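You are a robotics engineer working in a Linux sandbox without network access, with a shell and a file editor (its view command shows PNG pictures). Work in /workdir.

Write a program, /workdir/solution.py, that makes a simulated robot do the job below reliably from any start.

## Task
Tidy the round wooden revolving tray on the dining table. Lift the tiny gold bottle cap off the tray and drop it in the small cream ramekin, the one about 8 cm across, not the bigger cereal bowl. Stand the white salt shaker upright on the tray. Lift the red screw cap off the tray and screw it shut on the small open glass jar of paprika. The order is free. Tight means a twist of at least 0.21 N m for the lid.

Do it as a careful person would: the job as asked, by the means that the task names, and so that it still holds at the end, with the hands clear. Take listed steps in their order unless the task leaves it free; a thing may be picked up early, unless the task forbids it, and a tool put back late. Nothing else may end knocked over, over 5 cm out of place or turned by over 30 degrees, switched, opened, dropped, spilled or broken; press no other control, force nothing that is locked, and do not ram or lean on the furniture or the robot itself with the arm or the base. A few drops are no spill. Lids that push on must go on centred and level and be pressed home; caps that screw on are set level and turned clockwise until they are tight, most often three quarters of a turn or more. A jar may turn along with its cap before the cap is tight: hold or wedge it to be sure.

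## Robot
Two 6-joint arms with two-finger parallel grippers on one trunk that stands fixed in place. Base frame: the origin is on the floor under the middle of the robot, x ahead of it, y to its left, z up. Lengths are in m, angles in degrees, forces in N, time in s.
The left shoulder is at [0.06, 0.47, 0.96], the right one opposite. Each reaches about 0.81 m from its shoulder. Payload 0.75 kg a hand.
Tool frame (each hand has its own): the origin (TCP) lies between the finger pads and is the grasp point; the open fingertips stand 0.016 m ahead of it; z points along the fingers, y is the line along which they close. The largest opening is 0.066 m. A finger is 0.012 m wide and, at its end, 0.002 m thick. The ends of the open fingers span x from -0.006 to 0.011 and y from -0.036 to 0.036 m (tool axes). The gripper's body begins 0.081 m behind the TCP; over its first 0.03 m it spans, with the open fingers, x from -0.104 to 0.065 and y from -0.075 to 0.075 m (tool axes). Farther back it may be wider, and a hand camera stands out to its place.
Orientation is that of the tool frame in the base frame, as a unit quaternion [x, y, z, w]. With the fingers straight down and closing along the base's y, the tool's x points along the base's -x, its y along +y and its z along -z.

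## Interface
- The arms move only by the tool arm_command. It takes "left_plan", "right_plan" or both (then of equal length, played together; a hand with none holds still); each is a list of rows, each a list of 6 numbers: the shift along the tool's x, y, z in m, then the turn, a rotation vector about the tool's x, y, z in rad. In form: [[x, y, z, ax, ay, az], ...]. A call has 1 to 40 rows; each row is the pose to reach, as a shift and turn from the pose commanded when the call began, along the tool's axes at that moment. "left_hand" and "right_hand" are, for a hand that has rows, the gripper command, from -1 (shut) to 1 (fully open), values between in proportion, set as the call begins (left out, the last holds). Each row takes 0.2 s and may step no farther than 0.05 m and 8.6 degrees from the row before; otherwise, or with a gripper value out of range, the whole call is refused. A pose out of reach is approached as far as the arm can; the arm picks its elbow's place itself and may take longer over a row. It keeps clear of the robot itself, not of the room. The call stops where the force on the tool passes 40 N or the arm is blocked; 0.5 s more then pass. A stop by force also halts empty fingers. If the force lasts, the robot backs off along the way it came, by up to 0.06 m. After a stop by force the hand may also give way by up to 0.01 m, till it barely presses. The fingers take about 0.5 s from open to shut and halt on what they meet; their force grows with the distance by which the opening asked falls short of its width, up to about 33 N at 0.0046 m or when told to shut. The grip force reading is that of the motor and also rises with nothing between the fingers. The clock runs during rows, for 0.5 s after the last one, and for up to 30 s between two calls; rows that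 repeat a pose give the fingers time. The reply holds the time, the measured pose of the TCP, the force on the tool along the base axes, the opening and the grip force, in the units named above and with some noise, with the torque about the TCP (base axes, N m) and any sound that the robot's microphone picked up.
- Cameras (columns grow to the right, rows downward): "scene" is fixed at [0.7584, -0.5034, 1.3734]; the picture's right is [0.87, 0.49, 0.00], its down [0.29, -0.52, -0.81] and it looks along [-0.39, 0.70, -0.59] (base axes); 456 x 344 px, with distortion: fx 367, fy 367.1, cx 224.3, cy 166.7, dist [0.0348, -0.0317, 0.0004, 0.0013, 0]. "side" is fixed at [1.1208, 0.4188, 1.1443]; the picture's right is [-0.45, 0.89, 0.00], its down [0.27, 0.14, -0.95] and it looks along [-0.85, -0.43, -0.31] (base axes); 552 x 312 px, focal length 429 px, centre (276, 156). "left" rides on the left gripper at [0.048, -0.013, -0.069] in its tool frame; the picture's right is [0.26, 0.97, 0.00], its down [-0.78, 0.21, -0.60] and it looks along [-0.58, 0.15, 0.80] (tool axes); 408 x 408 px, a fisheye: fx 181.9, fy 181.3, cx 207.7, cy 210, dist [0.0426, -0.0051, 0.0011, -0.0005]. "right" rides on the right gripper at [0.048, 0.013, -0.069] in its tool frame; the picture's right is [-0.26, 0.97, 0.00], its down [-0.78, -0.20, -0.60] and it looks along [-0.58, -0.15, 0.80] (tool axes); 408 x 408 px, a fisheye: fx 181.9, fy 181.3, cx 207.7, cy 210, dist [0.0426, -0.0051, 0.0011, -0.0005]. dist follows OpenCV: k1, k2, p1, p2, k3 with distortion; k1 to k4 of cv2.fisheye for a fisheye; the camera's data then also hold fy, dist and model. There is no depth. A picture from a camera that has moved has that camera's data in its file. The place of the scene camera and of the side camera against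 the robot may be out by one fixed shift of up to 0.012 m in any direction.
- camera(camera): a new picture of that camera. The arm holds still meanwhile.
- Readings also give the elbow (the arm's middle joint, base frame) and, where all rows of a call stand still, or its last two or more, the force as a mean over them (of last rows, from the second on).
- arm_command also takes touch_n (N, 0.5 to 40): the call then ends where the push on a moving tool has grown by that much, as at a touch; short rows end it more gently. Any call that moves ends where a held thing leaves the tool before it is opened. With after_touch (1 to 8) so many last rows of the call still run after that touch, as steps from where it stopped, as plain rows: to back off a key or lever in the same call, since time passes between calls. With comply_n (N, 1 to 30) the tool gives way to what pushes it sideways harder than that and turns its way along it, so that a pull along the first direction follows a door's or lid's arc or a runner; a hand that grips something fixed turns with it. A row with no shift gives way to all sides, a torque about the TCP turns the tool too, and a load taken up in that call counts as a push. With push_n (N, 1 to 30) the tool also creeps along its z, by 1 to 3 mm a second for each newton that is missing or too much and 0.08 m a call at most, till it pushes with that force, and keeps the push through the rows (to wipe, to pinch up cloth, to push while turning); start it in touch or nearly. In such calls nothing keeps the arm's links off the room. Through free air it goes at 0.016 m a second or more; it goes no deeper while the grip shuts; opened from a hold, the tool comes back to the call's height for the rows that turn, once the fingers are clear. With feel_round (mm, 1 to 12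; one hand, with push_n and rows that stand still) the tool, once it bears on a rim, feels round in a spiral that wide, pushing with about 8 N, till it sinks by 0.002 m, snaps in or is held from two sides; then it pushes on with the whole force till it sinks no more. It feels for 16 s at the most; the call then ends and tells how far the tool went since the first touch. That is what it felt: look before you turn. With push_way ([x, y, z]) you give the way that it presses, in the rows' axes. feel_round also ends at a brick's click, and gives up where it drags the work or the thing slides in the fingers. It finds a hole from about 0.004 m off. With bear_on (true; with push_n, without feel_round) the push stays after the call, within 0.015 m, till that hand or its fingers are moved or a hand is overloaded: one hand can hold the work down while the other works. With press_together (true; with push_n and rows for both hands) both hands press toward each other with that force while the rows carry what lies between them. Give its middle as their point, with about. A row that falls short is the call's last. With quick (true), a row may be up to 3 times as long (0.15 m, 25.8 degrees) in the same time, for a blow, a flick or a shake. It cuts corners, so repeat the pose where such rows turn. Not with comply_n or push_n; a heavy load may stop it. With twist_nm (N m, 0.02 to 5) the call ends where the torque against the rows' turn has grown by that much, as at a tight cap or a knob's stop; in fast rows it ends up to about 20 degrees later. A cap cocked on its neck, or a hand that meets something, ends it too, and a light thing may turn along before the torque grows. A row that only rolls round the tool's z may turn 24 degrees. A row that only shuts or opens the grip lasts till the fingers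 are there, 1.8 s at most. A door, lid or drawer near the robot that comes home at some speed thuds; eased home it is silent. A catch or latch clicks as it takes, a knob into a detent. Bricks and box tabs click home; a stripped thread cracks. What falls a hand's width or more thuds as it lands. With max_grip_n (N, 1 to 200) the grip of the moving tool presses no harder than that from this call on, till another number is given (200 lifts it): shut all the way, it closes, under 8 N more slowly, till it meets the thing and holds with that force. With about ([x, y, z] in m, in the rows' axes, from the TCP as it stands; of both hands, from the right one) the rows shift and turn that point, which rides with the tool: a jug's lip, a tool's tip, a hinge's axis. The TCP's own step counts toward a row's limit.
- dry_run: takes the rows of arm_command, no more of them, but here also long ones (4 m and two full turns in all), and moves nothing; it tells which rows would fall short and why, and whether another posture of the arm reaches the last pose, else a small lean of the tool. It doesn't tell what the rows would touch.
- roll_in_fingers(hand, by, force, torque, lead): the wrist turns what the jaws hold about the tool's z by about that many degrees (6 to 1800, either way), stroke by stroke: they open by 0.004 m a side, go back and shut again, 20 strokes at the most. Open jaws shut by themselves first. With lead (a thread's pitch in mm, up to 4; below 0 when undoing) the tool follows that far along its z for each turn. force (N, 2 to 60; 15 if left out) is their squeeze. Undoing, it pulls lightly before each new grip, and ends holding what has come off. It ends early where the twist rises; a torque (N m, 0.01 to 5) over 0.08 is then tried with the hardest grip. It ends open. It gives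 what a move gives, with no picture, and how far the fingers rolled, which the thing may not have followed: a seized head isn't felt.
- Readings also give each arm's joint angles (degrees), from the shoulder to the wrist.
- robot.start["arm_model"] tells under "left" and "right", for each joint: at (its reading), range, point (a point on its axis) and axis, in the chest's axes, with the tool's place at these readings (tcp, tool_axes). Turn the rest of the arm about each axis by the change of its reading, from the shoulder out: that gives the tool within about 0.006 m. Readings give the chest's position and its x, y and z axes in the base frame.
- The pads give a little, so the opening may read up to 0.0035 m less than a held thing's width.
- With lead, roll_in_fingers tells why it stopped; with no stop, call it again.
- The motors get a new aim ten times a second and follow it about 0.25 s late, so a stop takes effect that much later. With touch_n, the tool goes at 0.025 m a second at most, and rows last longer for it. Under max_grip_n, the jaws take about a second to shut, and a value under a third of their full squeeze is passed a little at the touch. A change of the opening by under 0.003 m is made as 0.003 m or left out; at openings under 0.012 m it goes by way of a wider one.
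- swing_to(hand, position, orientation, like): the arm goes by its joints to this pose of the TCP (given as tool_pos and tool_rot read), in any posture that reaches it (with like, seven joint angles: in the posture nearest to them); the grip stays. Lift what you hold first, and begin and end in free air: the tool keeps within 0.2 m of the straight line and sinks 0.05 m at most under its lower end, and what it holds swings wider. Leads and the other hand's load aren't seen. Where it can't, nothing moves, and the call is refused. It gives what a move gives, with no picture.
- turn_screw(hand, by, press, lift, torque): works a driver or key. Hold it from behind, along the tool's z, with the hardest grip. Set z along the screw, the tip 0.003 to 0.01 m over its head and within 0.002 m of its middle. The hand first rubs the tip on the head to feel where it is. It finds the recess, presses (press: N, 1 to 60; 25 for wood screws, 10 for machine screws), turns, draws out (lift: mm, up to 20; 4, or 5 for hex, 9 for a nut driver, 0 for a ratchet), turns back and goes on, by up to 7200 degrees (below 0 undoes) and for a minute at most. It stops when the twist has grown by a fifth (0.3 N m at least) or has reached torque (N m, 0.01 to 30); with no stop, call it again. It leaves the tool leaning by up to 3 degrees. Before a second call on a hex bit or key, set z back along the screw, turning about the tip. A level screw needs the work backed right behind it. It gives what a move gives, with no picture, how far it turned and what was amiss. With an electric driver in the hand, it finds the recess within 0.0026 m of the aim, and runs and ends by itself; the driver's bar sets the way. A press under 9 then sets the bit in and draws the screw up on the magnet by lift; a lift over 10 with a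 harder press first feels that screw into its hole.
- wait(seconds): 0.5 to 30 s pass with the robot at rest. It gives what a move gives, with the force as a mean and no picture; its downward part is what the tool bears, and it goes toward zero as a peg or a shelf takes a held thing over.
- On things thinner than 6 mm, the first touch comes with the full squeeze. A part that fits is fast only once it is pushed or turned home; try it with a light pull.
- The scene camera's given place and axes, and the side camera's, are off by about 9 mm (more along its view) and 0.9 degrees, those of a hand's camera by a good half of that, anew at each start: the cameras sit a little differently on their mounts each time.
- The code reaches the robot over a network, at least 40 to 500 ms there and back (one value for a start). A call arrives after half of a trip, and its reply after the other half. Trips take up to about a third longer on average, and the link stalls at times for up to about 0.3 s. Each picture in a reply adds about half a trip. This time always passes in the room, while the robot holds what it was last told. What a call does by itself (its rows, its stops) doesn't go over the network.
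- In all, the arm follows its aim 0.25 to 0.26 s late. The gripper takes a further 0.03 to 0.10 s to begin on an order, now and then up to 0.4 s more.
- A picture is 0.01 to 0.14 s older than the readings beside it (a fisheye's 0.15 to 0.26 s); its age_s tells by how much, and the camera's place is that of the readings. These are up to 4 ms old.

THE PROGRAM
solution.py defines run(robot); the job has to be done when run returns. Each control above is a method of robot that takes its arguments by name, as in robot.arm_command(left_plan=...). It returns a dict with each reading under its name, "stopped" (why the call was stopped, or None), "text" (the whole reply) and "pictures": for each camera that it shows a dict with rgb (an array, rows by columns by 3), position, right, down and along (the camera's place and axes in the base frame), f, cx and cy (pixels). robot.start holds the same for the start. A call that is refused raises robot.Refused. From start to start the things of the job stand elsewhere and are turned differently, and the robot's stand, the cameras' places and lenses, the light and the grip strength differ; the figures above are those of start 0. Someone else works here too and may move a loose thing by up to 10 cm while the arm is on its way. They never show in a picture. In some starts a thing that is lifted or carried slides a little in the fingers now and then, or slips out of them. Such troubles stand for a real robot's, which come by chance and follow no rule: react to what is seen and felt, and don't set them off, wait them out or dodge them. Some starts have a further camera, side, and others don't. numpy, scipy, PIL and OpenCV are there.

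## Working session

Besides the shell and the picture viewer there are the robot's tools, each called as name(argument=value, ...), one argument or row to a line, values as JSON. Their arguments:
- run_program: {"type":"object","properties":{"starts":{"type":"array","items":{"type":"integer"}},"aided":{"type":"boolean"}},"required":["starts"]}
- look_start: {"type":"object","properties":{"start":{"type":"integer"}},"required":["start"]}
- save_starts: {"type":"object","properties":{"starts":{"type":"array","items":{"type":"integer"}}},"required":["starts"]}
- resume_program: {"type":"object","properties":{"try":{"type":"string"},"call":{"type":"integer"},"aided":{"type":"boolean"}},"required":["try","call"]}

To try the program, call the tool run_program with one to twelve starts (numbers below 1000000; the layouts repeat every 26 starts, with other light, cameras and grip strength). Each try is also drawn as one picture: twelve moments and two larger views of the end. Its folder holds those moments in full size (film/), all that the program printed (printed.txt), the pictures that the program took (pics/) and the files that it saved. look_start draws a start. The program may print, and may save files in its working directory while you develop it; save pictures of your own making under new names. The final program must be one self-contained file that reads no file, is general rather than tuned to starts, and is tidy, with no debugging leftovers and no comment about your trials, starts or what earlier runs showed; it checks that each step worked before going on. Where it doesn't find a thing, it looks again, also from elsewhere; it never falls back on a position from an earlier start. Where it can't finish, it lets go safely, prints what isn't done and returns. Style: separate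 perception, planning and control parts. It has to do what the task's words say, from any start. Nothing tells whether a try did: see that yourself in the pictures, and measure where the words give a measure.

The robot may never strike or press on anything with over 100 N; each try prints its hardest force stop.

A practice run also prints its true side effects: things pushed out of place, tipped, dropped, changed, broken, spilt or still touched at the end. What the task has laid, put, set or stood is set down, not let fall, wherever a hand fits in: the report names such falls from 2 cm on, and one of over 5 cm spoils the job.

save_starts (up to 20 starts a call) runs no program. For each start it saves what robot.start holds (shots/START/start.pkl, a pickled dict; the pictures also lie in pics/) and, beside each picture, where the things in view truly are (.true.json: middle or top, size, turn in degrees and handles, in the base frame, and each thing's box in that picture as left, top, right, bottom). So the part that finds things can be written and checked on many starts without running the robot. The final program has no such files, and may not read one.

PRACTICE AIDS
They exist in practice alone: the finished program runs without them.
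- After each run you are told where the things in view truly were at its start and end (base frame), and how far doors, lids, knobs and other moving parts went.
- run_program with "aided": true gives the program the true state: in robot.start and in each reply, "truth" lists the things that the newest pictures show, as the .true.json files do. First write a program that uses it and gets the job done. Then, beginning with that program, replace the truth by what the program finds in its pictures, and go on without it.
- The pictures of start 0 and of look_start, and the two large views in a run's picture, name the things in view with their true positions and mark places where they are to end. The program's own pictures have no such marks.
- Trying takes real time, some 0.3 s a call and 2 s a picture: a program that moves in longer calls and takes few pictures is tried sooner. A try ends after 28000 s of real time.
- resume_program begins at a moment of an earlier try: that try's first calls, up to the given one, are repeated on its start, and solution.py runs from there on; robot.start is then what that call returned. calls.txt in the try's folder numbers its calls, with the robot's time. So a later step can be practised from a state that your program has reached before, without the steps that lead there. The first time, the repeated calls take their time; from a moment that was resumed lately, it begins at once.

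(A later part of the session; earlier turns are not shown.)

```bash
cd /workdir; cat dev/src/f_ctrl.py
```

```text
# ======================================================================================
# Control
# ======================================================================================

class Friction:
    """How far a joint's command must lie beyond its angle: a sag, and a lag along the way it moves.

    Both are learnt, joint by joint, from where moves in free air end.
    """

    SAG = np.array([0.0, -1.2, -0.2, 0.0, -0.1, 0.0]) * DEG
    LAG = np.array([0.12, 1.05, 0.35, 0.15, 0.18, 0.18]) * DEG

    def __init__(self):
        self.state = np.c_[self.SAG, self.LAG]
        self.doubt = np.array([np.diag([(0.5 * DEG) ** 2, (0.25 * lag) ** 2]) for lag in self.LAG])
        self.way = np.zeros(6)

    def head(self, step):
        """Notes a step of the joints; gives the way in which each now bears, from -1 to 1."""
        self.way = np.clip(self.way + step / (0.08 * DEG), -1, 1)
        return self.way

    def offset(self, way):
        return self.state[:, 0] + self.state[:, 1] * way

    def unsettle(self, sag, lag=0.0):
        self.doubt[:, 0, 0] += sag ** 2
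        self.doubt[:, 1, 1] += lag ** 2

    def learn(self, shortfall, travel):
        self.unsettle((0.04 + travel) * self.LAG + 0.02 * DEG, (0.02 + 0.4 * travel) * self.LAG)
        for joint in np.flatnonzero(np.abs(self.way) == 1):
            slope, doubt = np.array([1.0, self.way[joint]]), self.doubt[joint]
            gain = doubt @ slope / (slope @ doubt @ slope + ((0.08 + travel) * DEG) ** 2)
            self.state[joint] += gain * np.clip(shortfall[joint], -2 * self.LAG[joint], 2 * self.LAG[joint])
            doubt -= np.outer(gain, slope @ doubt)
        self.state[:, 1] = np.clip(self.state[:, 1], 0.4 * self.LAG, 2 * self.LAG)


class Arm:
    """One arm, spoken to in true poses."""

    STIFFNESS = np.array([40.0, 170.0, 150.0, 10.0, 35.0, 10.0])    # of the joints, in N m a radian
    TOUCH = 14.0                                                    # a force in N that friction does not account for

    def __init__(self, rig, side):
        self.rig, self.side = rig, side
        self.chain = rig.calibration.chains[side]
        self.friction = Friction()
        self.aim = self._read_pose()    # the pose last commanded, as the motors reckon it
        self.eye = None                 # the camera's place in the tool frame
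        self.load = None

    def _reading(self, name):
        return np.array(self.rig.readings[f"{self.side}_{name}"], float)

    def _read_pose(self):
        return make_pose(self._reading("tool_pos"), Rotation.from_quat(self._reading("tool_rot")).as_matrix())

    @property
    def angles(self):
        return self.chain.blend(self._read_pose(), self._reading("joint angles")[self.chain.index] * DEG)

    @property
    def pose(self):
        return self.rig.calibration.tool_pose(self.side, self.angles)

    @property
    def shoulder(self):
        return self.chain.shoulder - self.rig.calibration.table

    @property
    def gap(self):
        return float(self._reading("finger_gap"))

    @property
    def twist(self):
        """The torque on the tool against a clockwise roll."""
        return float(-self._reading("torque") @ self.pose[:3, 2])

    def resume(self):
        """After a stop the arm is commanded to where it stands."""
        self.aim = self._read_pose()
        self.friction.unsettle(0.5 * Friction.LAG)

    @property
    def least_slope(self):
        """How far the upper arm must rise from the shoulder, to stay off that joint's end."""
        return self.chain.least_slope - self.rig.calibration.zeros(self.side)[1] + 0.7 * DEG

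    def chain_pose(self, pose):
        return self.rig.calibration.chain_pose(self.side, pose)

    def angles_for(self, pose, near):
        zeros = self.rig.calibration.zeros(self.side)
        return self.chain.solve(self.chain_pose(pose), near + zeros) - zeros

    def posture_for(self, pose):
        """The joint angles for pose with the elbow bent upward and the forearm rolled as little as can be."""
        down, left = wrist_bends(self, pose)
        towards = heading((0, 0), wrist_from_shoulder(self, pose)) * self.chain.axes[0, 2]
        return self.angles_for(pose, np.array([towards, 0, 90 * DEG, 0, np.copysign(np.hypot(down, left), down), 0]))

    def reading_error(self, pose):
        """How far from the hand's true place the motors reckon its body, at pose."""
        read = self.chain.forward(self.posture_for(pose))[0]
        return carry(read, -0.09 * UP) - self.rig.calibration.table - carry(pose, -0.09 * UP)

    def swing(self, pose):
        """Goes to pose joint by joint, which also leads out of a full stretch and through a straight wrist."""
        for angles in np.linspace(self.angles, self.posture_for(pose), 3)[1:]:
            aim, like = self.chain.forward(angles)[0], np.zeros(7)
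            like[self.chain.index] = angles / DEG
            self.friction.head(angles - self.angles)
            self.rig.call("swing_to", {self: aim}, hand=self.side, position=aim[:3, 3].tolist(), like=like.tolist(),
                          orientation=Rotation.from_matrix(aim[:3, :3]).as_quat().tolist())
        self.friction.unsettle(0.3 * Friction.LAG)

    def commands(self, poses, press):
        """The motor poses that bring the tool through the poses, pressing down with a force; the last joint angles."""
        friction, path = self.friction, [self.angles]
        for pose in poses:
            path.append(self.angles_for(pose, path[-1]))
        before = friction.way
        offsets = [friction.offset((before + friction.head(path[1] - path[0])) / 2)]
        offsets += [friction.offset(friction.head(end - start)) for start, end in zip(path, path[1:])]
        rows = [self.chain.forward(angles + offset - press * self.chain.slopes(angles)[1][2] / self.STIFFNESS)[0]
                for angles, offset in zip(path, offsets)]
        return self._spaced(rows + rows[-1:]), path[-1]

    def _spaced(self, commands):
        """The commands with more in between, so that no row is too long."""
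        result, last = [], self.aim
        for command in commands:
            step = between(last, command)
            count = int(max(np.linalg.norm(step[:3]) / 0.049, np.linalg.norm(step[3:]) / (8.5 * DEG))) + 1
            result += [nudged(last, step * (k + 1) / count) for k in range(count)]
            last = command
        return result

    def rows(self, commands):
        steps = [inverse(self.aim) @ command for command in commands]
        return [np.r_[step[:3, 3], rotvec_of(step[:3, :3])].tolist() for step in steps]

    def follow(self, poses):
        """Goes through the poses in free air."""
        self.rig.move({self: poses})

    def go(self, pose, step=0.02):
        """Goes straight to pose in free air."""
        self.follow(line(self.pose, pose, step))

    def creep(self, poses):
        """Goes to each pose in turn, so that each move corrects the one before."""
        for pose in poses:
            self.go(pose)

    def work(self, poses, press=0.0):
        """Goes through the poses in touch with something, pressing down with a force."""
        self.rig.play({self: self.commands(poses, press)[0]})

    def _sink(self, pose, depth, step):
        """Goes down in steps through pose and on by depth; yields how far the tool sinks with each."""
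        heights = np.arange(self.pose[2, 3] - pose[2, 3], -depth - step, -step)[1:]
        commands = self.commands([raised(pose, height) for height in heights], 0.0)[0]
        self.rig.play({self: commands[:-len(heights)]})
        for command in commands[-len(heights):-1]:
            height = self.pose[2, 3]
            self.rig.play({self: [command] * 2})
            yield height - self.pose[2, 3]

    def lower_to_touch(self, pose, depth):
        """Goes down through pose and on by depth at most; tells whether something stops the tool or bears on it."""
        before = np.inf    # a joint may stick for a single step
        for sunk in self._sink(pose, depth + 0.003, 0.0027):
            if before + sunk < 0.0016 or self._reading("force")[2] > self.TOUCH:
                return True
            before = sunk
        return False

    def lower_to(self, pose):
        """Goes down the last few millimetres to pose without passing it by much."""
        steps = self._sink(pose, 0.003, 0.001)
        while self.pose[2, 3] > pose[2, 3] + 0.0005 and next(steps, None) is not None:
            pass

    def relax(self):
        """Commands the joints to where they stand, so that they bear neither way against their friction."""
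        self.friction.way = np.zeros(6)
        self.rig.play({self: self._spaced([self.chain.forward(self.angles + self.friction.offset(0))[0]])})

    def roll(self, angle, advance):
        """Rolls the hand clockwise about its fingers and moves it along them."""
        self.rig.play({self: self._spaced([self.aim @ make_pose(advance * UP, turn(angle * UP))])})

    def settle(self, pose, within=0.001, tries=4):
        """Corrects the command until the tool truly stands at pose, in free air."""
        for _ in range(tries):
            error = between(self.pose, pose)
            if np.linalg.norm(error[:3] * (1, 1, 0.5)) < within and np.linalg.norm(error[3:]) < 10 * within:
                return
            self.go(pose)

    def grip(self, gap):
        """Opens or shuts the fingers to gap while the arm stands."""
        self.rig.play({self: [self.aim] * 2}, **{f"{self.side}_hand": float(np.clip(2 * gap / FULL_GAP - 1, -1, 1))})

    def holds(self, shape):
        """Whether the shut fingers stand as far apart as the thing is wide."""
        return 0.58 < self.gap / BITES[shape].width < 1

    def check_load(self):
        if self.load and not self.holds(self.load.shape):
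            raise Trouble(f"the {self.load.shape.name} slipped out of the fingers")

    def look(self):
        view = self.rig.picture(self.side)
        self.place_view(view, self.angles, self.gap)
        return view

    def place_view(self, view, angles, gap):
        """Puts a picture taken at these joint angles where its camera truly was, and into true colours."""
        view.balance(self.rig.calibration.gains[self.side])
        tool = self.rig.calibration.tool_pose(self.side, angles)
        view.pose = self.rig.calibration.camera_pose(self.side, angles, view.pose)
        view.hide_hand(tool, gap, self.load is not None)
        self.eye = carry(inverse(tool), view.eye)


class Rig:
    """The robot: its readings, its calibration and its two arms."""

    CHUNK = 40

    def __init__(self, robot):
        self.robot = robot
        self.readings = dict(robot.start)
        chest = np.array(robot.start["chest position"])
        self.calibration = Calibration({side: Chain(robot.start["arm_model"][side], chest) for side in SIDES})
        self.arms = {side: Arm(self, side) for side in SIDES}

    def picture(self, camera):
        return View(self.robot.camera(camera=camera)["pictures"][camera])

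    def move(self, paths):
        """Takes arms along their paths together, through free air."""
        for tries_left in (2, 1, 0):
            starts = {arm: arm.pose for arm in paths}
            plans = {arm: arm.commands(poses, 0.0) for arm, poses in paths.items()}
            try:
                self.play({arm: plan[0] for arm, plan in plans.items()})
                break
            except ForceStop:
                # Near a straight elbow the joints' friction alone can read as a push; a real one stops it again.
                if not (tries_left and any(arm.angles[2] < 60 * DEG for arm in paths)):
                    raise
                paths = {arm: poses[np.argmin([np.linalg.norm(between(arm.pose, pose)) for pose in poses]):]
                         for arm, poses in paths.items()}
        for arm, (_, angles) in plans.items():
            arm.friction.learn(angles - arm.angles, np.linalg.norm(between(starts[arm], arm.pose)[:3]))

    def play(self, commands, **options):
        """Plays lists of motor poses, one for each arm that is to move."""
        count = max(map(len, commands.values()))
        commands = {arm: poses + poses[-1:] * (count - len(poses)) for arm, poses in commands.items()}
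        for first in range(0, count, self.CHUNK):
            parts = {arm: poses[first:first + self.CHUNK] for arm, poses in commands.items()}
            plans = {f"{arm.side}_plan": arm.rows(part) for arm, part in parts.items()}
            self.call("arm_command", {arm: part[-1] for arm, part in parts.items()}, **plans, **options)

    def call(self, control, aims, **arguments):
        """Makes a call that moves arms to new aims."""
        try:
            reply = getattr(self.robot, control)(**arguments)
        except self.robot.Refused as refusal:
            raise Trouble(f"a move was refused ({refusal})") from refusal
        self.readings.update(reply)
        stop = reply["stopped"] or next((key for key in reply if "out of reach" in key), None)
        for arm, aim in aims.items():
            if stop:
                arm.resume()
            else:
                arm.aim = aim
        if stop:
            raise (ForceStop if "passed its limit" in stop else Trouble)(f"a move was stopped ({stop})")
```

```bash
cd /workdir; sed -n 1,380p dev/src/g_job.py
```

```text
# ======================================================================================
# The job
# ======================================================================================

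class Handler:
    """Finding, taking and leaving things, each with its check."""

    def __init__(self, robot):
        self.rig, self.scene = Rig(robot), Scene()
        self.arms = list(self.rig.arms.values())
        self.misses = Counter()    # how many tries in a row to grip each thing have not worked out
        self.tray_turn = 0.0

    # ---- moving ----

    def other(self, arm):
        return next(other for other in self.arms if other is not arm)

    def travel(self, arm, goal):
        """Takes the hand to goal, over whatever stands in the way."""
        way = self.scene.route(arm, goal)
        summit = np.argmax(np.round([pose[2, 3] for pose in way], 4))
        if way[0][2, 3] > arm.pose[2, 3] + 0.003:
            arm.go(way[0])
        for leg in (way[:summit + 1], way[summit:]):    # the trailing arm must be up before it goes on
            if len(leg) > 1:
                arm.follow(thinned(leg, 0.02 if arm.load else 0.04))
        if abs(way[-1][2, 3] - goal[2, 3]) > 0.003:
            arm.go(goal)
        arm.check_load()

    def park(self, arm):
        home = survey_pose(arm, SURVEY[-1])
        if wrist_bends(arm, arm.pose)[0] < LEAST_BEND / 2 or arm.angles[4] < 0 or TRAY not in self.scene.places:
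            arm.go(within_reach(arm, raised(arm.pose, max(0.22 - arm.pose[2, 3], 0))))
            arm.swing(home)
        elif np.linalg.norm(between(arm.pose, home)[:3]) > 0.05:
            self.travel(arm, home)

    # ---- looking ----

    def survey_shots(self):
        """Moves the hands over the table; gives their pictures with the joint angles, as read."""
        stops = [(self.arms, stop) for stop in SURVEY]
        stops += [([arm], stop) for arm in self.arms for stop in SURVEY_ALONE + SURVEY[-1:]]
        shots = []
        for arms, stop in stops:
            self.rig.move({arm: arc(arm, arm.pose, survey_pose(arm, stop)) for arm in arms})
            if len(arms) > 1 or stop in SURVEY_ALONE:
                shots += [(arm.side, arm.angles, self.rig.picture(arm.side)) for arm in arms]
        return shots

    def placed(self, shots):
        for side, angles, view in shots:
            self.rig.arms[side].place_view(view, angles, self.rig.arms[side].gap)
        return [view for _, _, view in shots]

    def note(self, shape, views, middle=Scene.MIDDLE, half=Scene.HALF):
        """Notes where many pictures show a thing; tells whether they do."""
        place, score = self.scene.best_place(shape, views, middle, half, 0.002)
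        if score > 0.4 * from_afar(shape).convincing:
            self.scene.places[shape] = place
        return shape in self.scene.places

    def survey(self):
        """Calibrates the arms and cameras, and notes where everything stands."""
        for arm in self.arms:
            if arm.angles[2] < 30 * DEG:
                arm.swing(survey_pose(arm, SURVEY[0]))
        shots = self.survey_shots()
        if self.rig.calibration.fit(shots) < 300:
            raise Trouble("the hand cameras show too little to calibrate by")
        views = self.placed(shots)
        if not self.note(TRAY, views):
            raise Trouble("the tray is not to be seen")
        for shape in (LID, CAP):
            self.note(shape, views, self.scene.places[TRAY], (TRAY.edge[1],) * 2)
        for shape in (RAMEKIN, SHAKER, JAR):
            self.note(shape, views)
        grid = level_grid(Scene.MIDDLE, Scene.HALF, 0.005)
        inside = 0.005 * table_margin(views, grid, self.scene.places[TRAY]) > JAR.radius + 0.013
        self.scene.standing_room = grid[::2, ::2][inside[::2, ::2]]

    def spot(self, shape, view, reach=0.125):
        """Notes where one picture shows a thing, near where it was last seen; gives that place or None."""
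        expected = self.scene.last_seen(shape)
        form, place, score = self.scene.likeliest(shape, view, expected, reach)
        if place is None or score < form.convincing * (0.6 if apart(place, expected) < 0.012 else 1):
            return None
        self.scene.put(form, place)
        self.scene.ruled_out = []
        if form is not shape:
            raise Trouble(f"the {shape.name} has {'fallen over' if form is FALLEN_SHAKER else 'come upright'}")
        return place

    def look_round(self, shape):
        """Looks for a thing from several sides above where it was last seen; tells whether it is there."""
        place = self.scene.last_seen(shape)
        arm = min(self.arms, key=lambda arm: (arm.load is None, apart(arm.shoulder, place)))
        self.park(self.other(arm))
        for yaw in (0, 70, -70):
            self.travel(arm, vantage(arm, place, yaw * DEG))
            if self.spot(shape, arm.look(), 0.16) is not None:
                return True
        return False

    def search(self, shape):
        """Finds a thing that is not where it was, first near by, then all over the table."""
        if self.scene.last_seen(shape) is not None and self.look_round(shape):
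            return
        self.scene.places.pop(shape, None)
        if any(arm.load for arm in self.arms):
            raise Trouble(f"the {shape.name} is not where it was")
        for arm in self.arms:
            self.park(arm)
        views = self.placed(self.survey_shots())
        self.scene.ruled_out = []
        while len(self.scene.ruled_out) < 4 and self.note(shape, views):
            if self.look_round(shape):
                return
            self.scene.ruled_out.append(self.scene.places.pop(shape))
        for place in self.scene.fallen_hints(views) if shape.name == SHAKER.name else ():
            self.scene.lose(shape, place)
            if self.look_round(shape):
                return
        raise Trouble(f"the {shape.name} is not to be seen")

    def whereabouts(self, shape):
        if shape not in self.scene.places:
            self.search(shape)
        return self.scene.places[shape]

    def stands(self, shape, place, within):
        """Whether a thing is seen standing at place."""
        return self.look_round(shape) and apart(self.scene.places[shape], place) < within

    # ---- taking ----

    def choose(self, plan, place):
        """The better of the choices that plan(arm, place) makes for the two arms."""
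        return cheapest(plan(arm, place) for arm in self.arms)

    def approach(self, shape, plan):
        """Brings an open hand close to a thing, looking anew on the way; gives the choice that plan makes for it."""
        close, arm = BITES[shape].look, None    # an arm that has seen the thing in its place keeps the work if it can
        for looks in range(6):
            expected = self.whereabouts(shape)
            choice = arm and plan(arm, expected) or self.choose(plan, expected)
            if not choice:
                if not looks:
                    self.scene.lose(shape, expected)
                raise Trouble(f"no hand gets at the {shape.name}")
            height = close if arm else max(close, 0.09)
            self.park(self.other(choice.arm))
            self.travel(choice.arm, lookout(choice.arm, choice.pose, height))
            view = choice.arm.look()
            disturbed = self.scene.ramekin_moved(view, expected)
            place = self.spot(shape, view)
            if place is None:
                self.search(shape)
            elif height == close and np.linalg.norm(place - expected) < 0.006 and not disturbed:
                return choice._replace(pose=make_pose(place - expected) @ choice.pose)
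            arm = choice.arm if place is not None and apart(place, expected) < 0.02 else None
        raise Trouble(f"the {shape.name} is not found twice in one place")

    def straddle_flat(self, arm, shape, pose):
        """Sets the fingertips either side of a flat thing, just clear of the ground, which they first feel for."""
        expected = self.scene.places[shape]
        arm.grip(BITES[shape].gap)
        arm.creep(raised(pose, height) for height in (0.018, 0.011))
        if not arm.lower_to_touch(pose, 0.016):
            raise Trouble(f"the fingertips met nothing beside the {shape.name}")
        error = lowest_tip(arm.pose) - expected[2]
        arm.go(raised(arm.pose, 0.016))
        view = arm.look()
        if error > 0.01 or self.spot(shape, view, 0.007) is None:
            self.withdraw(arm, BITES[shape].gap)
            raise Trouble(f"the {shape.name} is no longer between the fingers")
        self.rig.calibration.felt(arm.side, error)
        place = self.scene.places[shape] = pinpoint(shape, view, self.scene.places[shape])
        pose = make_pose(place - expected + (place[2] + 0.0013 - lowest_tip(pose)) * UP) @ pose
        arm.creep(raised(pose, height) for height in (0.009, 0.004))
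        arm.lower_to(pose)

    def stays(self, shape, view):
        """Whether a close picture still shows a tall thing in its place; after a miss less will do."""
        place = self.scene.places[shape]
        if shape is CAPPED_JAR:
            return shows(shape, view, place)
        waists = level_grid(place + BITES[shape].height * UP, (0.005, 0.005), 0.001).reshape(-1, 3)
        axis = UP if shape is SHAKER else fallen_axis(self.scene.headings[shape])
        return shaker_fit(view, waists, axis)[0].max() > 0.47 - 0.03 * self.misses[shape]

    def straddle_tall(self, arm, shape, pose):
        """Brings the fingers either side of a tall thing, as long as it is seen to stay there."""
        if BITES[shape].gap < FULL_GAP:
            arm.grip(BITES[shape].gap)
        for distance in (0.06, 0.04, 0.02):
            arm.go(backed(arm, pose, distance))
            if not self.stays(shape, arm.look()):
                self.withdraw(arm, BITES[shape].gap)
                raise Trouble(f"the {shape.name} is no longer before the fingers")
        arm.creep(backed(arm, pose, distance) for distance in (0.008, 0.0))

    def pick(self, shape, plan):
        """Grips a thing in the way that plan chooses for its place; gives that choice."""
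        choice = self.approach(shape, plan)
        arm, pose = choice.arm, choice.pose
        self.misses[shape] += 1
        (self.straddle_flat if shape.height < 0.02 else self.straddle_tall)(arm, shape, pose)
        arm.grip(0)
        if not arm.holds(shape):
            self.withdraw(arm, BITES[shape].gap)
            raise Trouble(f"the fingers missed the {shape.name}")
        self.misses[shape] = 0
        place = self.scene.places.pop(shape)
        arm.load = Load(shape, place, stance(arm, pose)[3], wrist_bends(arm, pose),
                        arm.pose[2, 3] - place[2], inverse(arm.pose) @ make_pose(place))
        return choice

    def fetch(self, shape, plan, most_tilt):
        """Grips a thing by plan(arm, place, most_tilt); if no hand can, the thing is first brought nearer."""
        def direct(arm, place):
            return plan(arm, place, most_tilt)

        def handover(arm, place):
            return self.scene.transfer(arm, shape, place, spots, most_tilt)

        if self.misses[shape] > 1 and self.tray_angle(self.whereabouts(shape)):
            self.turn_tray(self.tray_angle(self.scene.places[shape]))
        for _ in range(3):
            place = self.whereabouts(shape)
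            if self.choose(direct, place):
                break
            free = self.scene.free_spots(self.arms, shape)[:30]
            spots = list(itertools.islice((spot for spot in free if self.choose(direct, spot)), 0, 12, 4))
            if self.choose(handover, place):
                choice = self.pick(shape, handover)
                self.set_down(choice.arm, choice.detail)
            elif self.tray_angle(place):
                self.turn_tray(self.tray_angle(place))
            elif shape is CAP:
                self.stroke_cap(CAP)
        return self.pick(shape, direct)

    # ---- leaving ----

    def withdraw(self, arm, gap=FULL_GAP):
        """Opens the hand and draws it back."""
        arm.grip(gap)
        arm.load = None
        arm.go(backed(arm, arm.pose, 0.06))
        if gap < FULL_GAP:
            arm.grip(FULL_GAP)

    def land(self, arm, pose):
        """Lowers the held thing through pose until it stands or slides up between the fingers, and lets go of it."""
        shape, above = arm.load.shape, arm.pose
        stands = arm.lower_to_touch(pose, 0.02)
        place = carry(arm.pose, arm.load.foot[:3, 3])
        if not (stands or self.scene.ground(place) or apart(place, arm.load.origin) < 0.02):
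            self.scene.standing_room = self.scene.standing_room[apart(self.scene.standing_room, place) > 0.08]
            arm.go(raised(above, 0.01))
            raise Trouble(f"the {shape.name} met nothing where the table top was thought to be")
        self.scene.put(shape, np.r_[place[:2], self.scene.ground(place)])
        arm.relax()
        self.withdraw(arm, BITES[shape].gap)
        if not stands:
            self.scene.lose(shape, place)
            raise Trouble(f"the {shape.name} slid in the fingers as it was set down")

    def bring(self, arm, pose):
        """Carries the held thing to where it rests with the hand in pose, and leaves it there."""
        self.travel(arm, raised(pose, 0.022))
        arm.go(raised(pose, 0.015))
        self.land(arm, pose)

    def set_down(self, arm, place):
        """Stands the held thing at place."""
        choice = self.scene.leave(arm, place)
        if not choice:
            raise Trouble(f"there is no room to set the {arm.load.shape.name} down")
        self.bring(arm, raised(choice.pose, place[2] + arm.load.hang - choice.pose[2, 3]))

    def let_go(self, jar_may_stay=False):
        """Frees both hands safely, the higher one first; what one still holds is put back where it stood."""
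        for arm in sorted(self.arms, key=lambda arm: -arm.pose[2, 3]):
            load = arm.load
            if load and arm.holds(load.shape):
                over_table = (apart(self.scene.standing_room, arm.pose[:3, 3]) < 0.015).any()
                if load.shape is CAPPED_JAR and jar_may_stay and over_table:
                    self.land(arm, raised(arm.pose, -0.004))
                else:
                    self.set_down(arm, load.origin)
            elif load or arm.gap < FULL_GAP - 0.003:
                if load:
                    self.scene.lose(load.shape, arm.pose[:3, 3])
                arm.relax()
                self.withdraw(arm, FULL_GAP if load else HOLD_GAP)
        for arm in sorted(self.arms, key=lambda arm: -arm.pose[2, 3]):
            self.park(arm)

    # ---- strokes with the shut fingertips ----

    def stroke(self, arm, pose, way):
        """Lowers the shut fingertips through pose onto something, and takes it along the way with a light press."""
        arm.grip(SHUT_GAP)
        arm.creep(raised(pose, height) for height in (0.02, 0.012))
        touches = arm.lower_to_touch(pose, 0.014)
        if touches:
            poses = [raised(step, arm.pose[2, 3] - pose[2, 3]) for step in way]
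            arm.work([arm.pose], press=4)
            arm.work(poses, press=4)
        arm.go(raised(arm.pose, 0.05))
        arm.grip(FULL_GAP)
        if not touches:
            raise Trouble("the fingertips met nothing to press on")

    def stroke_cap(self, form):
        """Topples the bottle cap if it stands on edge, or else draws it out of a tight corner."""
        _, arm, pose, way = self.approach(form, functools.partial(self.scene.cap_stroke, form))
        self.scene.lose(form, way[-1][:3, 3])
        self.stroke(arm, pose, way)

    def tray_angle(self, place):
        """How far to turn the tray to bring place nearer to a shoulder; 0 if that is of no use."""
        tray = self.scene.places[TRAY]
        shoulder = min((arm.shoulder for arm in self.arms), key=lambda shoulder: apart(shoulder, tray))
        angle = wrap(heading(tray, shoulder) - heading(tray, place))
        useful = place[2] > 0 and apart(place, tray) > 0.02 and abs(angle) > 25 * DEG and apart(place, shoulder) > 0.57
        return np.clip(angle, -90 * DEG, 90 * DEG) if useful else 0.0

    def turn_tray(self, angle):
        """Takes the tray round anticlockwise with a light press of the shut fingertips."""
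        choice = cheapest(self.scene.tray_stroke(arm, angle) for arm in self.arms)
        if not choice:
            raise Trouble("no hand can turn the tray")
        self.park(self.other(choice.arm))
        self.travel(choice.arm, raised(choice.pose, 0.04))
        self.stroke(choice.arm, choice.pose, choice.detail)
        self.tray_turn += angle
        for shape, place in self.scene.places.items():
            if place[2] > 0:
                self.scene.places[shape] = carry(swivel(self.scene.places[TRAY], angle * UP), place)

    def turn_tray_back(self):
        while abs(wrap(self.tray_turn)) > 5 * DEG:
            self.turn_tray(np.clip(-wrap(self.tray_turn), -90 * DEG, 90 * DEG))


class Job(Handler):
    """The three steps of the job."""

    # Where to aim, relative to the jar's mouth as seen, each time the red cap has landed on the rim.
    AIMS = np.vstack([np.zeros((2, 3)), 0.0018 * spokes(np.array([0, 180, 60, 240, 120, 300]) * DEG)])
    SEATED_LID = 0.0895         # the height of the red cap's foot over the neck, before it is turned
    THREAD_LEAD = 0.0046 / (2 * np.pi)
    LEAST_TURN = 150 * DEG      # a red cap that stops sooner is cocked
    SNUG, FIRM = 0.17, 0.3      # twists in N m, read at the wrist, whose friction adds up to 0.2
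    TIGHT = 0.18                # the sum of what the twist has exceeded FIRM by, step after step

    def __init__(self, robot):
        super().__init__(robot)
        self.jar_home = None
        self.lid_origin = None
        self.lid_turn = 0.0
        self.lid_seated = self.lid_tight = self.cap_lifted = False

    # ---- the red cap ----

    def close_jar(self):
        if self.lid_seated and CAPPED_JAR not in self.scene.places:
            self.lid_seated = self.lid_tight
            self.search(CAPPED_JAR)
            self.lid_seated = True
        if not self.lid_seated:
            self.seat_lid()
        if not self.lid_tight:
            holder = self.hold_jar()
            self.screw(self.other(holder), holder)
```

```bash
cd /workdir; sed -n 380,670p dev/src/g_job.py
```

```text
            self.screw(self.other(holder), holder)
            self.let_go()

    def restore_jar(self):
        """Puts the jar back if it had to be moved."""
        if self.lid_seated:
            if apart(self.whereabouts(CAPPED_JAR), self.jar_home) > 0.015:
                self.shift_jar(self.jar_home)
            if not self.stands(CAPPED_JAR, self.jar_home, 0.03):
                self.search(CAPPED_JAR)
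                raise Trouble("the jar does not stand in its place")

    def seat_lid(self):
        """Fetches the red cap and sets it level over the jar's neck."""
        self.whereabouts(JAR)
        arm = self.fetch(LID, self.scene.lid_transfer, 33).arm
        self.lid_origin = arm.load.origin
        for offset in self.AIMS:
            jar, seat = self.aim_at_mouth(arm)
            poses = hooking_poses(arm, make_pose(offset) @ seat, jar + offset + JAR.height * UP)
            self.travel(arm, raised(poses[0], 0.028))
            arm.creep(raised(poses[0], height) for height in (0.016, 0.009, 0.004))
            arm.check_load()
            arm.lower_to(poses[0])
            for pose in poses[1:]:
                arm.work([pose])
            arm.lower_to_touch(poses[-1], 0.012)
            arm.check_load()
            if seat[2, 3] - arm.pose[2, 3] > 0.0065:
                self.scene.places[CAPPED_JAR] = self.scene.places.pop(JAR)
                self.jar_home = jar if self.jar_home is None else self.jar_home
                self.lid_turn, self.lid_seated = 0.0, True
                arm.relax()
                self.withdraw(arm)
                return
            arm.go(raised(seat, 0.025))
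        raise Trouble("the red cap does not go over the jar's neck")

    def aim_at_mouth(self, arm):
        """Measures the jar and the held red cap in one picture; gives the jar's place and the pose with rim on rim."""
        for _ in range(6):
            expected = self.scene.places[JAR]
            seat = self.scene.leave(arm, expected + JAR.height * UP)
            overlook = self.scene.overlook(arm, expected, seat.pose) if seat else None
            if overlook is None:
                raise Trouble("the hand with the red cap does not get at the jar")
            self.travel(arm, overlook)
            arm.settle(overlook, 0.002, tries=1)
            view = arm.look()
            if self.spot(JAR, view) is None:
                self.search(JAR)
                continue
            jar = jar_axis(view, self.scene.places[JAR])
            if jar is None or apart(jar, view.eye) > 0.004:
                continue
            lid = lid_from_above(view, arm.pose @ arm.load.foot)
            if lid is None:
                raise Trouble("the red cap has shifted in the fingers")
            self.scene.places[JAR] = jar
            foot = inverse(arm.pose) @ lid
            shift = jar + JAR.height * UP - (seat.pose @ foot)[:3, 3]
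            hang = seat.pose[2, 3] + shift[2] - JAR.height
            if abs(hang - arm.load.hang) > 0.0025:    # else the height that was felt at the grip is the better one
                arm.load = arm.load._replace(hang=hang, foot=foot)
            shift[2] += arm.load.hang - hang
            return jar, make_pose(shift) @ seat.pose
        raise Trouble("the jar's mouth is not seen clearly")

    def shift_jar(self, goal):
        """Moves the jar to goal, gripped by its body and kept just above the table."""
        arm = self.pick(CAPPED_JAR, lambda arm, place: self.scene.shift(arm, place, goal)).arm
        start, take = arm.load.origin, arm.pose
        way = self.scene.jar_way(start, goal)
        if way is None:
            raise Trouble("the jar's way is blocked")
        poses = [make_pose(point - start) @ take for point in way]
        arm.go(raised(take, 0.007))
        arm.follow([raised(pose, 0.007) for pose in poses[1:]])
        arm.check_load()
        self.land(arm, poses[-1])

    def hold_jar(self):
        """Has one hand take the jar from the side, where the other can get at it from above; gives that hand."""
        for patience in (12, 20, 30, 40, 60):
            station = self.scene.station(self.arms, patience)
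            if not station:
                break
            if station.detail is not None:
                self.shift_jar(station.detail)
            elif self.flank_jar(station):
                station.arm.relax()
                station.arm.grip(0)
                if not station.arm.holds(CAPPED_JAR):
                    raise Trouble("the second hand missed the jar")
                return station.arm
        raise Trouble("there is no place where both hands get at the jar")

    def flank_jar(self, hold):
        """Brings a level hand's fingers either side of the jar, correcting by sight; tells whether it reaches."""
        arm, jar = hold.arm, self.scene.places[CAPPED_JAR]
        self.park(self.other(arm))
        arm.swing(within_reach(arm, raised(backed(arm, hold.pose, 0.085), 0.11)))
        arm.grip(HOLD_GAP)
        for distance in (0.085, 0.05):
            arm.go(backed(arm, hold.pose, distance))
            shift = lid_from_beside(arm.look(), jar + self.SEATED_LID * UP)
            if shift is None:
                self.park(arm)
                self.search(CAPPED_JAR)
                return False
            self.rig.calibration.level_errors[arm.side] += shift
            hold = self.scene.hold(arm, jar)
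            if not hold:
                self.park(arm)
                return False
        arm.creep(backed(arm, hold.pose, distance) for distance in (0.04, 0.022, 0.01, 0.0))
        return True

    def screw(self, arm, holder):
        """Turns the red cap on the held jar clockwise, stroke by stroke, until it is tight."""
        jar, snug, strain = self.scene.places[CAPPED_JAR], False, 0.0
        first, last = screwing_stroke(arm, jar, holder)
        self.travel(arm, within_reach(arm, raised(screwing_pose(arm, jar, first), 0.04)))
        arm.grip(SCREW_GAP)
        while self.lid_turn < 900 * DEG:
            self.grip_lid_on_jar(arm, first)
            arm.roll(0, 0.004)
            while stance(arm, arm.pose)[4] > last + 8 * DEG:
                angle = (2.5 if strain else 6 if snug else 16) * DEG
                arm.roll(angle, angle * self.THREAD_LEAD)
                self.lid_turn += angle
                snug = arm.twist > self.SNUG
                strain += max(arm.twist - self.FIRM, 0)
                if strain > self.TIGHT:
                    if self.lid_turn < self.LEAST_TURN:
                        self.take_lid_off(arm, holder, first, last)
                        raise Trouble("the red cap sat cocked on the jar")
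                    self.lid_tight = True
                    return
            self.let_lid_go(arm, first)
        self.lid_turn = self.LEAST_TURN
        raise Trouble("the red cap does not get tight")

    def grip_lid_on_jar(self, arm, yaw):
        grid, scores = score_places(CAPPED_JAR, [arm.look()], self.scene.places[CAPPED_JAR], (0.02, 0.02), 0.0005)
        if scores.max() < 0.6 * CAPPED_JAR.convincing:
            raise Trouble("the red cap is not seen on the held jar")
        jar = self.scene.places[CAPPED_JAR] = grid.reshape(-1, 3)[scores.argmax()]
        pose = raised(screwing_pose(arm, jar, yaw), -np.clip(self.lid_turn * self.THREAD_LEAD, 0, 0.003))
        arm.creep(raised(pose, height) for height in (0.018, 0.008, 0.0))
        arm.grip(0)
        if not arm.holds(LID):
            raise Trouble("the fingers missed the red cap on the held jar")

    def let_lid_go(self, arm, yaw):
        """Opens the fingers, lifts them off the red cap and rolls the hand to yaw."""
        arm.relax()
        arm.grip(SCREW_GAP)
        arm.go(raised(arm.pose, 0.025))
        above = raised(screwing_pose(arm, self.scene.places[CAPPED_JAR], yaw), 0.035)
        arm.follow(arc(arm, arm.pose, within_reach(arm, above)))

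    def take_lid_off(self, arm, holder, first, last):
        """Undoes what the red cap has been turned, lifts it off and frees the jar."""
        while True:
            angle = first - stance(arm, arm.pose)[4]
            arm.relax()
            arm.roll(-angle, -angle * self.THREAD_LEAD)
            self.lid_turn -= angle
            if self.lid_turn < -20 * DEG:
                break
            self.let_lid_go(arm, last)
            self.grip_lid_on_jar(arm, last)
        foot = self.scene.places[CAPPED_JAR] + self.SEATED_LID * UP
        arm.load = Load.of(arm, arm.pose, LID, foot)._replace(origin=self.lid_origin)
        self.scene.places[JAR], self.lid_seated = self.scene.places.pop(CAPPED_JAR), False
        arm.go(within_reach(arm, raised(arm.pose, 0.04)))
        holder.relax()
        self.withdraw(holder, HOLD_GAP)
        self.park(holder)

    # ---- the bottle cap ----

    def drop_cap(self):
        self.whereabouts(RAMEKIN)
        if self.cap_lifted:
            if self.cap_in_ramekin():
                return
            if not self.look_round(CAP) and self.look_round(EDGEWISE_CAP):
                self.stroke_cap(EDGEWISE_CAP)
        drops = {arm: self.scene.drop(arm) for arm in self.arms}
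        arm = self.fetch(CAP, lambda arm, place, most_tilt: drops[arm] and cheapest(
            self.scene.grip(arm, CAP, place, tilt) for tilt in tilts_to(most_tilt)), 42).arm
        self.cap_lifted = True
        for _ in range(5):
            expected, choice = self.scene.places[RAMEKIN], self.scene.drop(arm)
            if not choice:
                raise Trouble("the hand with the bottle cap does not get at the ramekin")
            self.travel(arm, lookout(arm, choice.pose, 0.06))
            place = self.spot(RAMEKIN, arm.look())
            if place is None:
                self.search(RAMEKIN)
            elif apart(place, expected) < 0.012:
                break
        else:
            raise Trouble("the ramekin is not found twice in one place")
        pose = make_pose(place - expected) @ choice.pose
        arm.creep(raised(pose, height) for height in (0.03, 0.012, 0.0))
        arm.grip(BITES[CAP].gap)
        arm.load = None
        arm.go(raised(pose, 0.03))
        arm.grip(FULL_GAP)
        if not self.cap_in_ramekin():
            self.scene.lose(CAP, place)
            raise Trouble("the bottle cap is not in the ramekin")

    def cap_in_ramekin(self):
        """Looks into the ramekin with the nearer hand."""
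        self.search(RAMEKIN)
        place = self.scene.places[RAMEKIN]
        arm = min(self.arms, key=lambda arm: apart(arm.pose[:3, 3], place))
        return cap_shows_in(arm.look(), place)

    # ---- the salt shaker ----

    def stand_shaker(self):
        self.look_round(TRAY)
        middle = self.scene.places[TRAY] + TRAY_FLOOR * UP

        def plan(arm, place, most_tilt):
            goals = [middle + offset * spokes(heading(middle, arm.shoulder)) for offset in (0, 0.025, 0.04, 0.05)]
            return self.scene.transfer(arm, SHAKER, place, goals, most_tilt)

        if FALLEN_SHAKER in self.scene.places:
            self.right_shaker()
            if self.stands(SHAKER, middle, 0.055):
                return
        choice = self.fetch(SHAKER, plan, 72)
        self.set_down(choice.arm, choice.detail)
        if not self.stands(SHAKER, middle, 0.066):
            raise Trouble("the salt shaker does not stand on the tray")

    def right_shaker(self):
        """Stands the fallen salt shaker up on the tray, laying it there first if need be."""
        for _ in range(4):
            self.search(FALLEN_SHAKER)
            _, arm, _, (form, place, pose) = self.pick(FALLEN_SHAKER, functools.partial(self.scene.rescue, self.arms))
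            arm.load = Load.of(arm, pose, form, place)
            self.bring(arm, pose)
            if form is SHAKER:
                return
        raise Trouble("no hand can stand the fallen salt shaker up")


def free_hands(job):
    """Lets go of everything and parks the arms, in spite of trouble on the way."""
    for jar_may_stay in (True, False, True):
        with contextlib.suppress(Trouble):
            return job.let_go(jar_may_stay)


def attempt(job, step, undone):
    """Does a step, freeing the hands and trying again after trouble; tells whether it got done."""
    for _ in range(8):
        try:
            if any(arm.load for arm in job.arms):
                raise Trouble("a hand finds no way to set down what it holds")
            step()
            return True
        except Trouble as trouble:
            reason = trouble
        free_hands(job)
    print(f"Not done: {undone}, because {reason}.")
    return False


def run(robot):
    job = Job(robot)
    if attempt(job, job.survey, "nothing has been tidied"):
        attempt(job, job.close_jar, "the red cap is not screwed shut on the jar")
        attempt(job, job.restore_jar, "the jar is not back in its place")
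        attempt(job, job.drop_cap, "the bottle cap is not in the ramekin")
        attempt(job, job.turn_tray_back, "the tray is not turned back")
        attempt(job, job.stand_shaker, "the salt shaker does not stand on the tray")
        free_hands(job)
```

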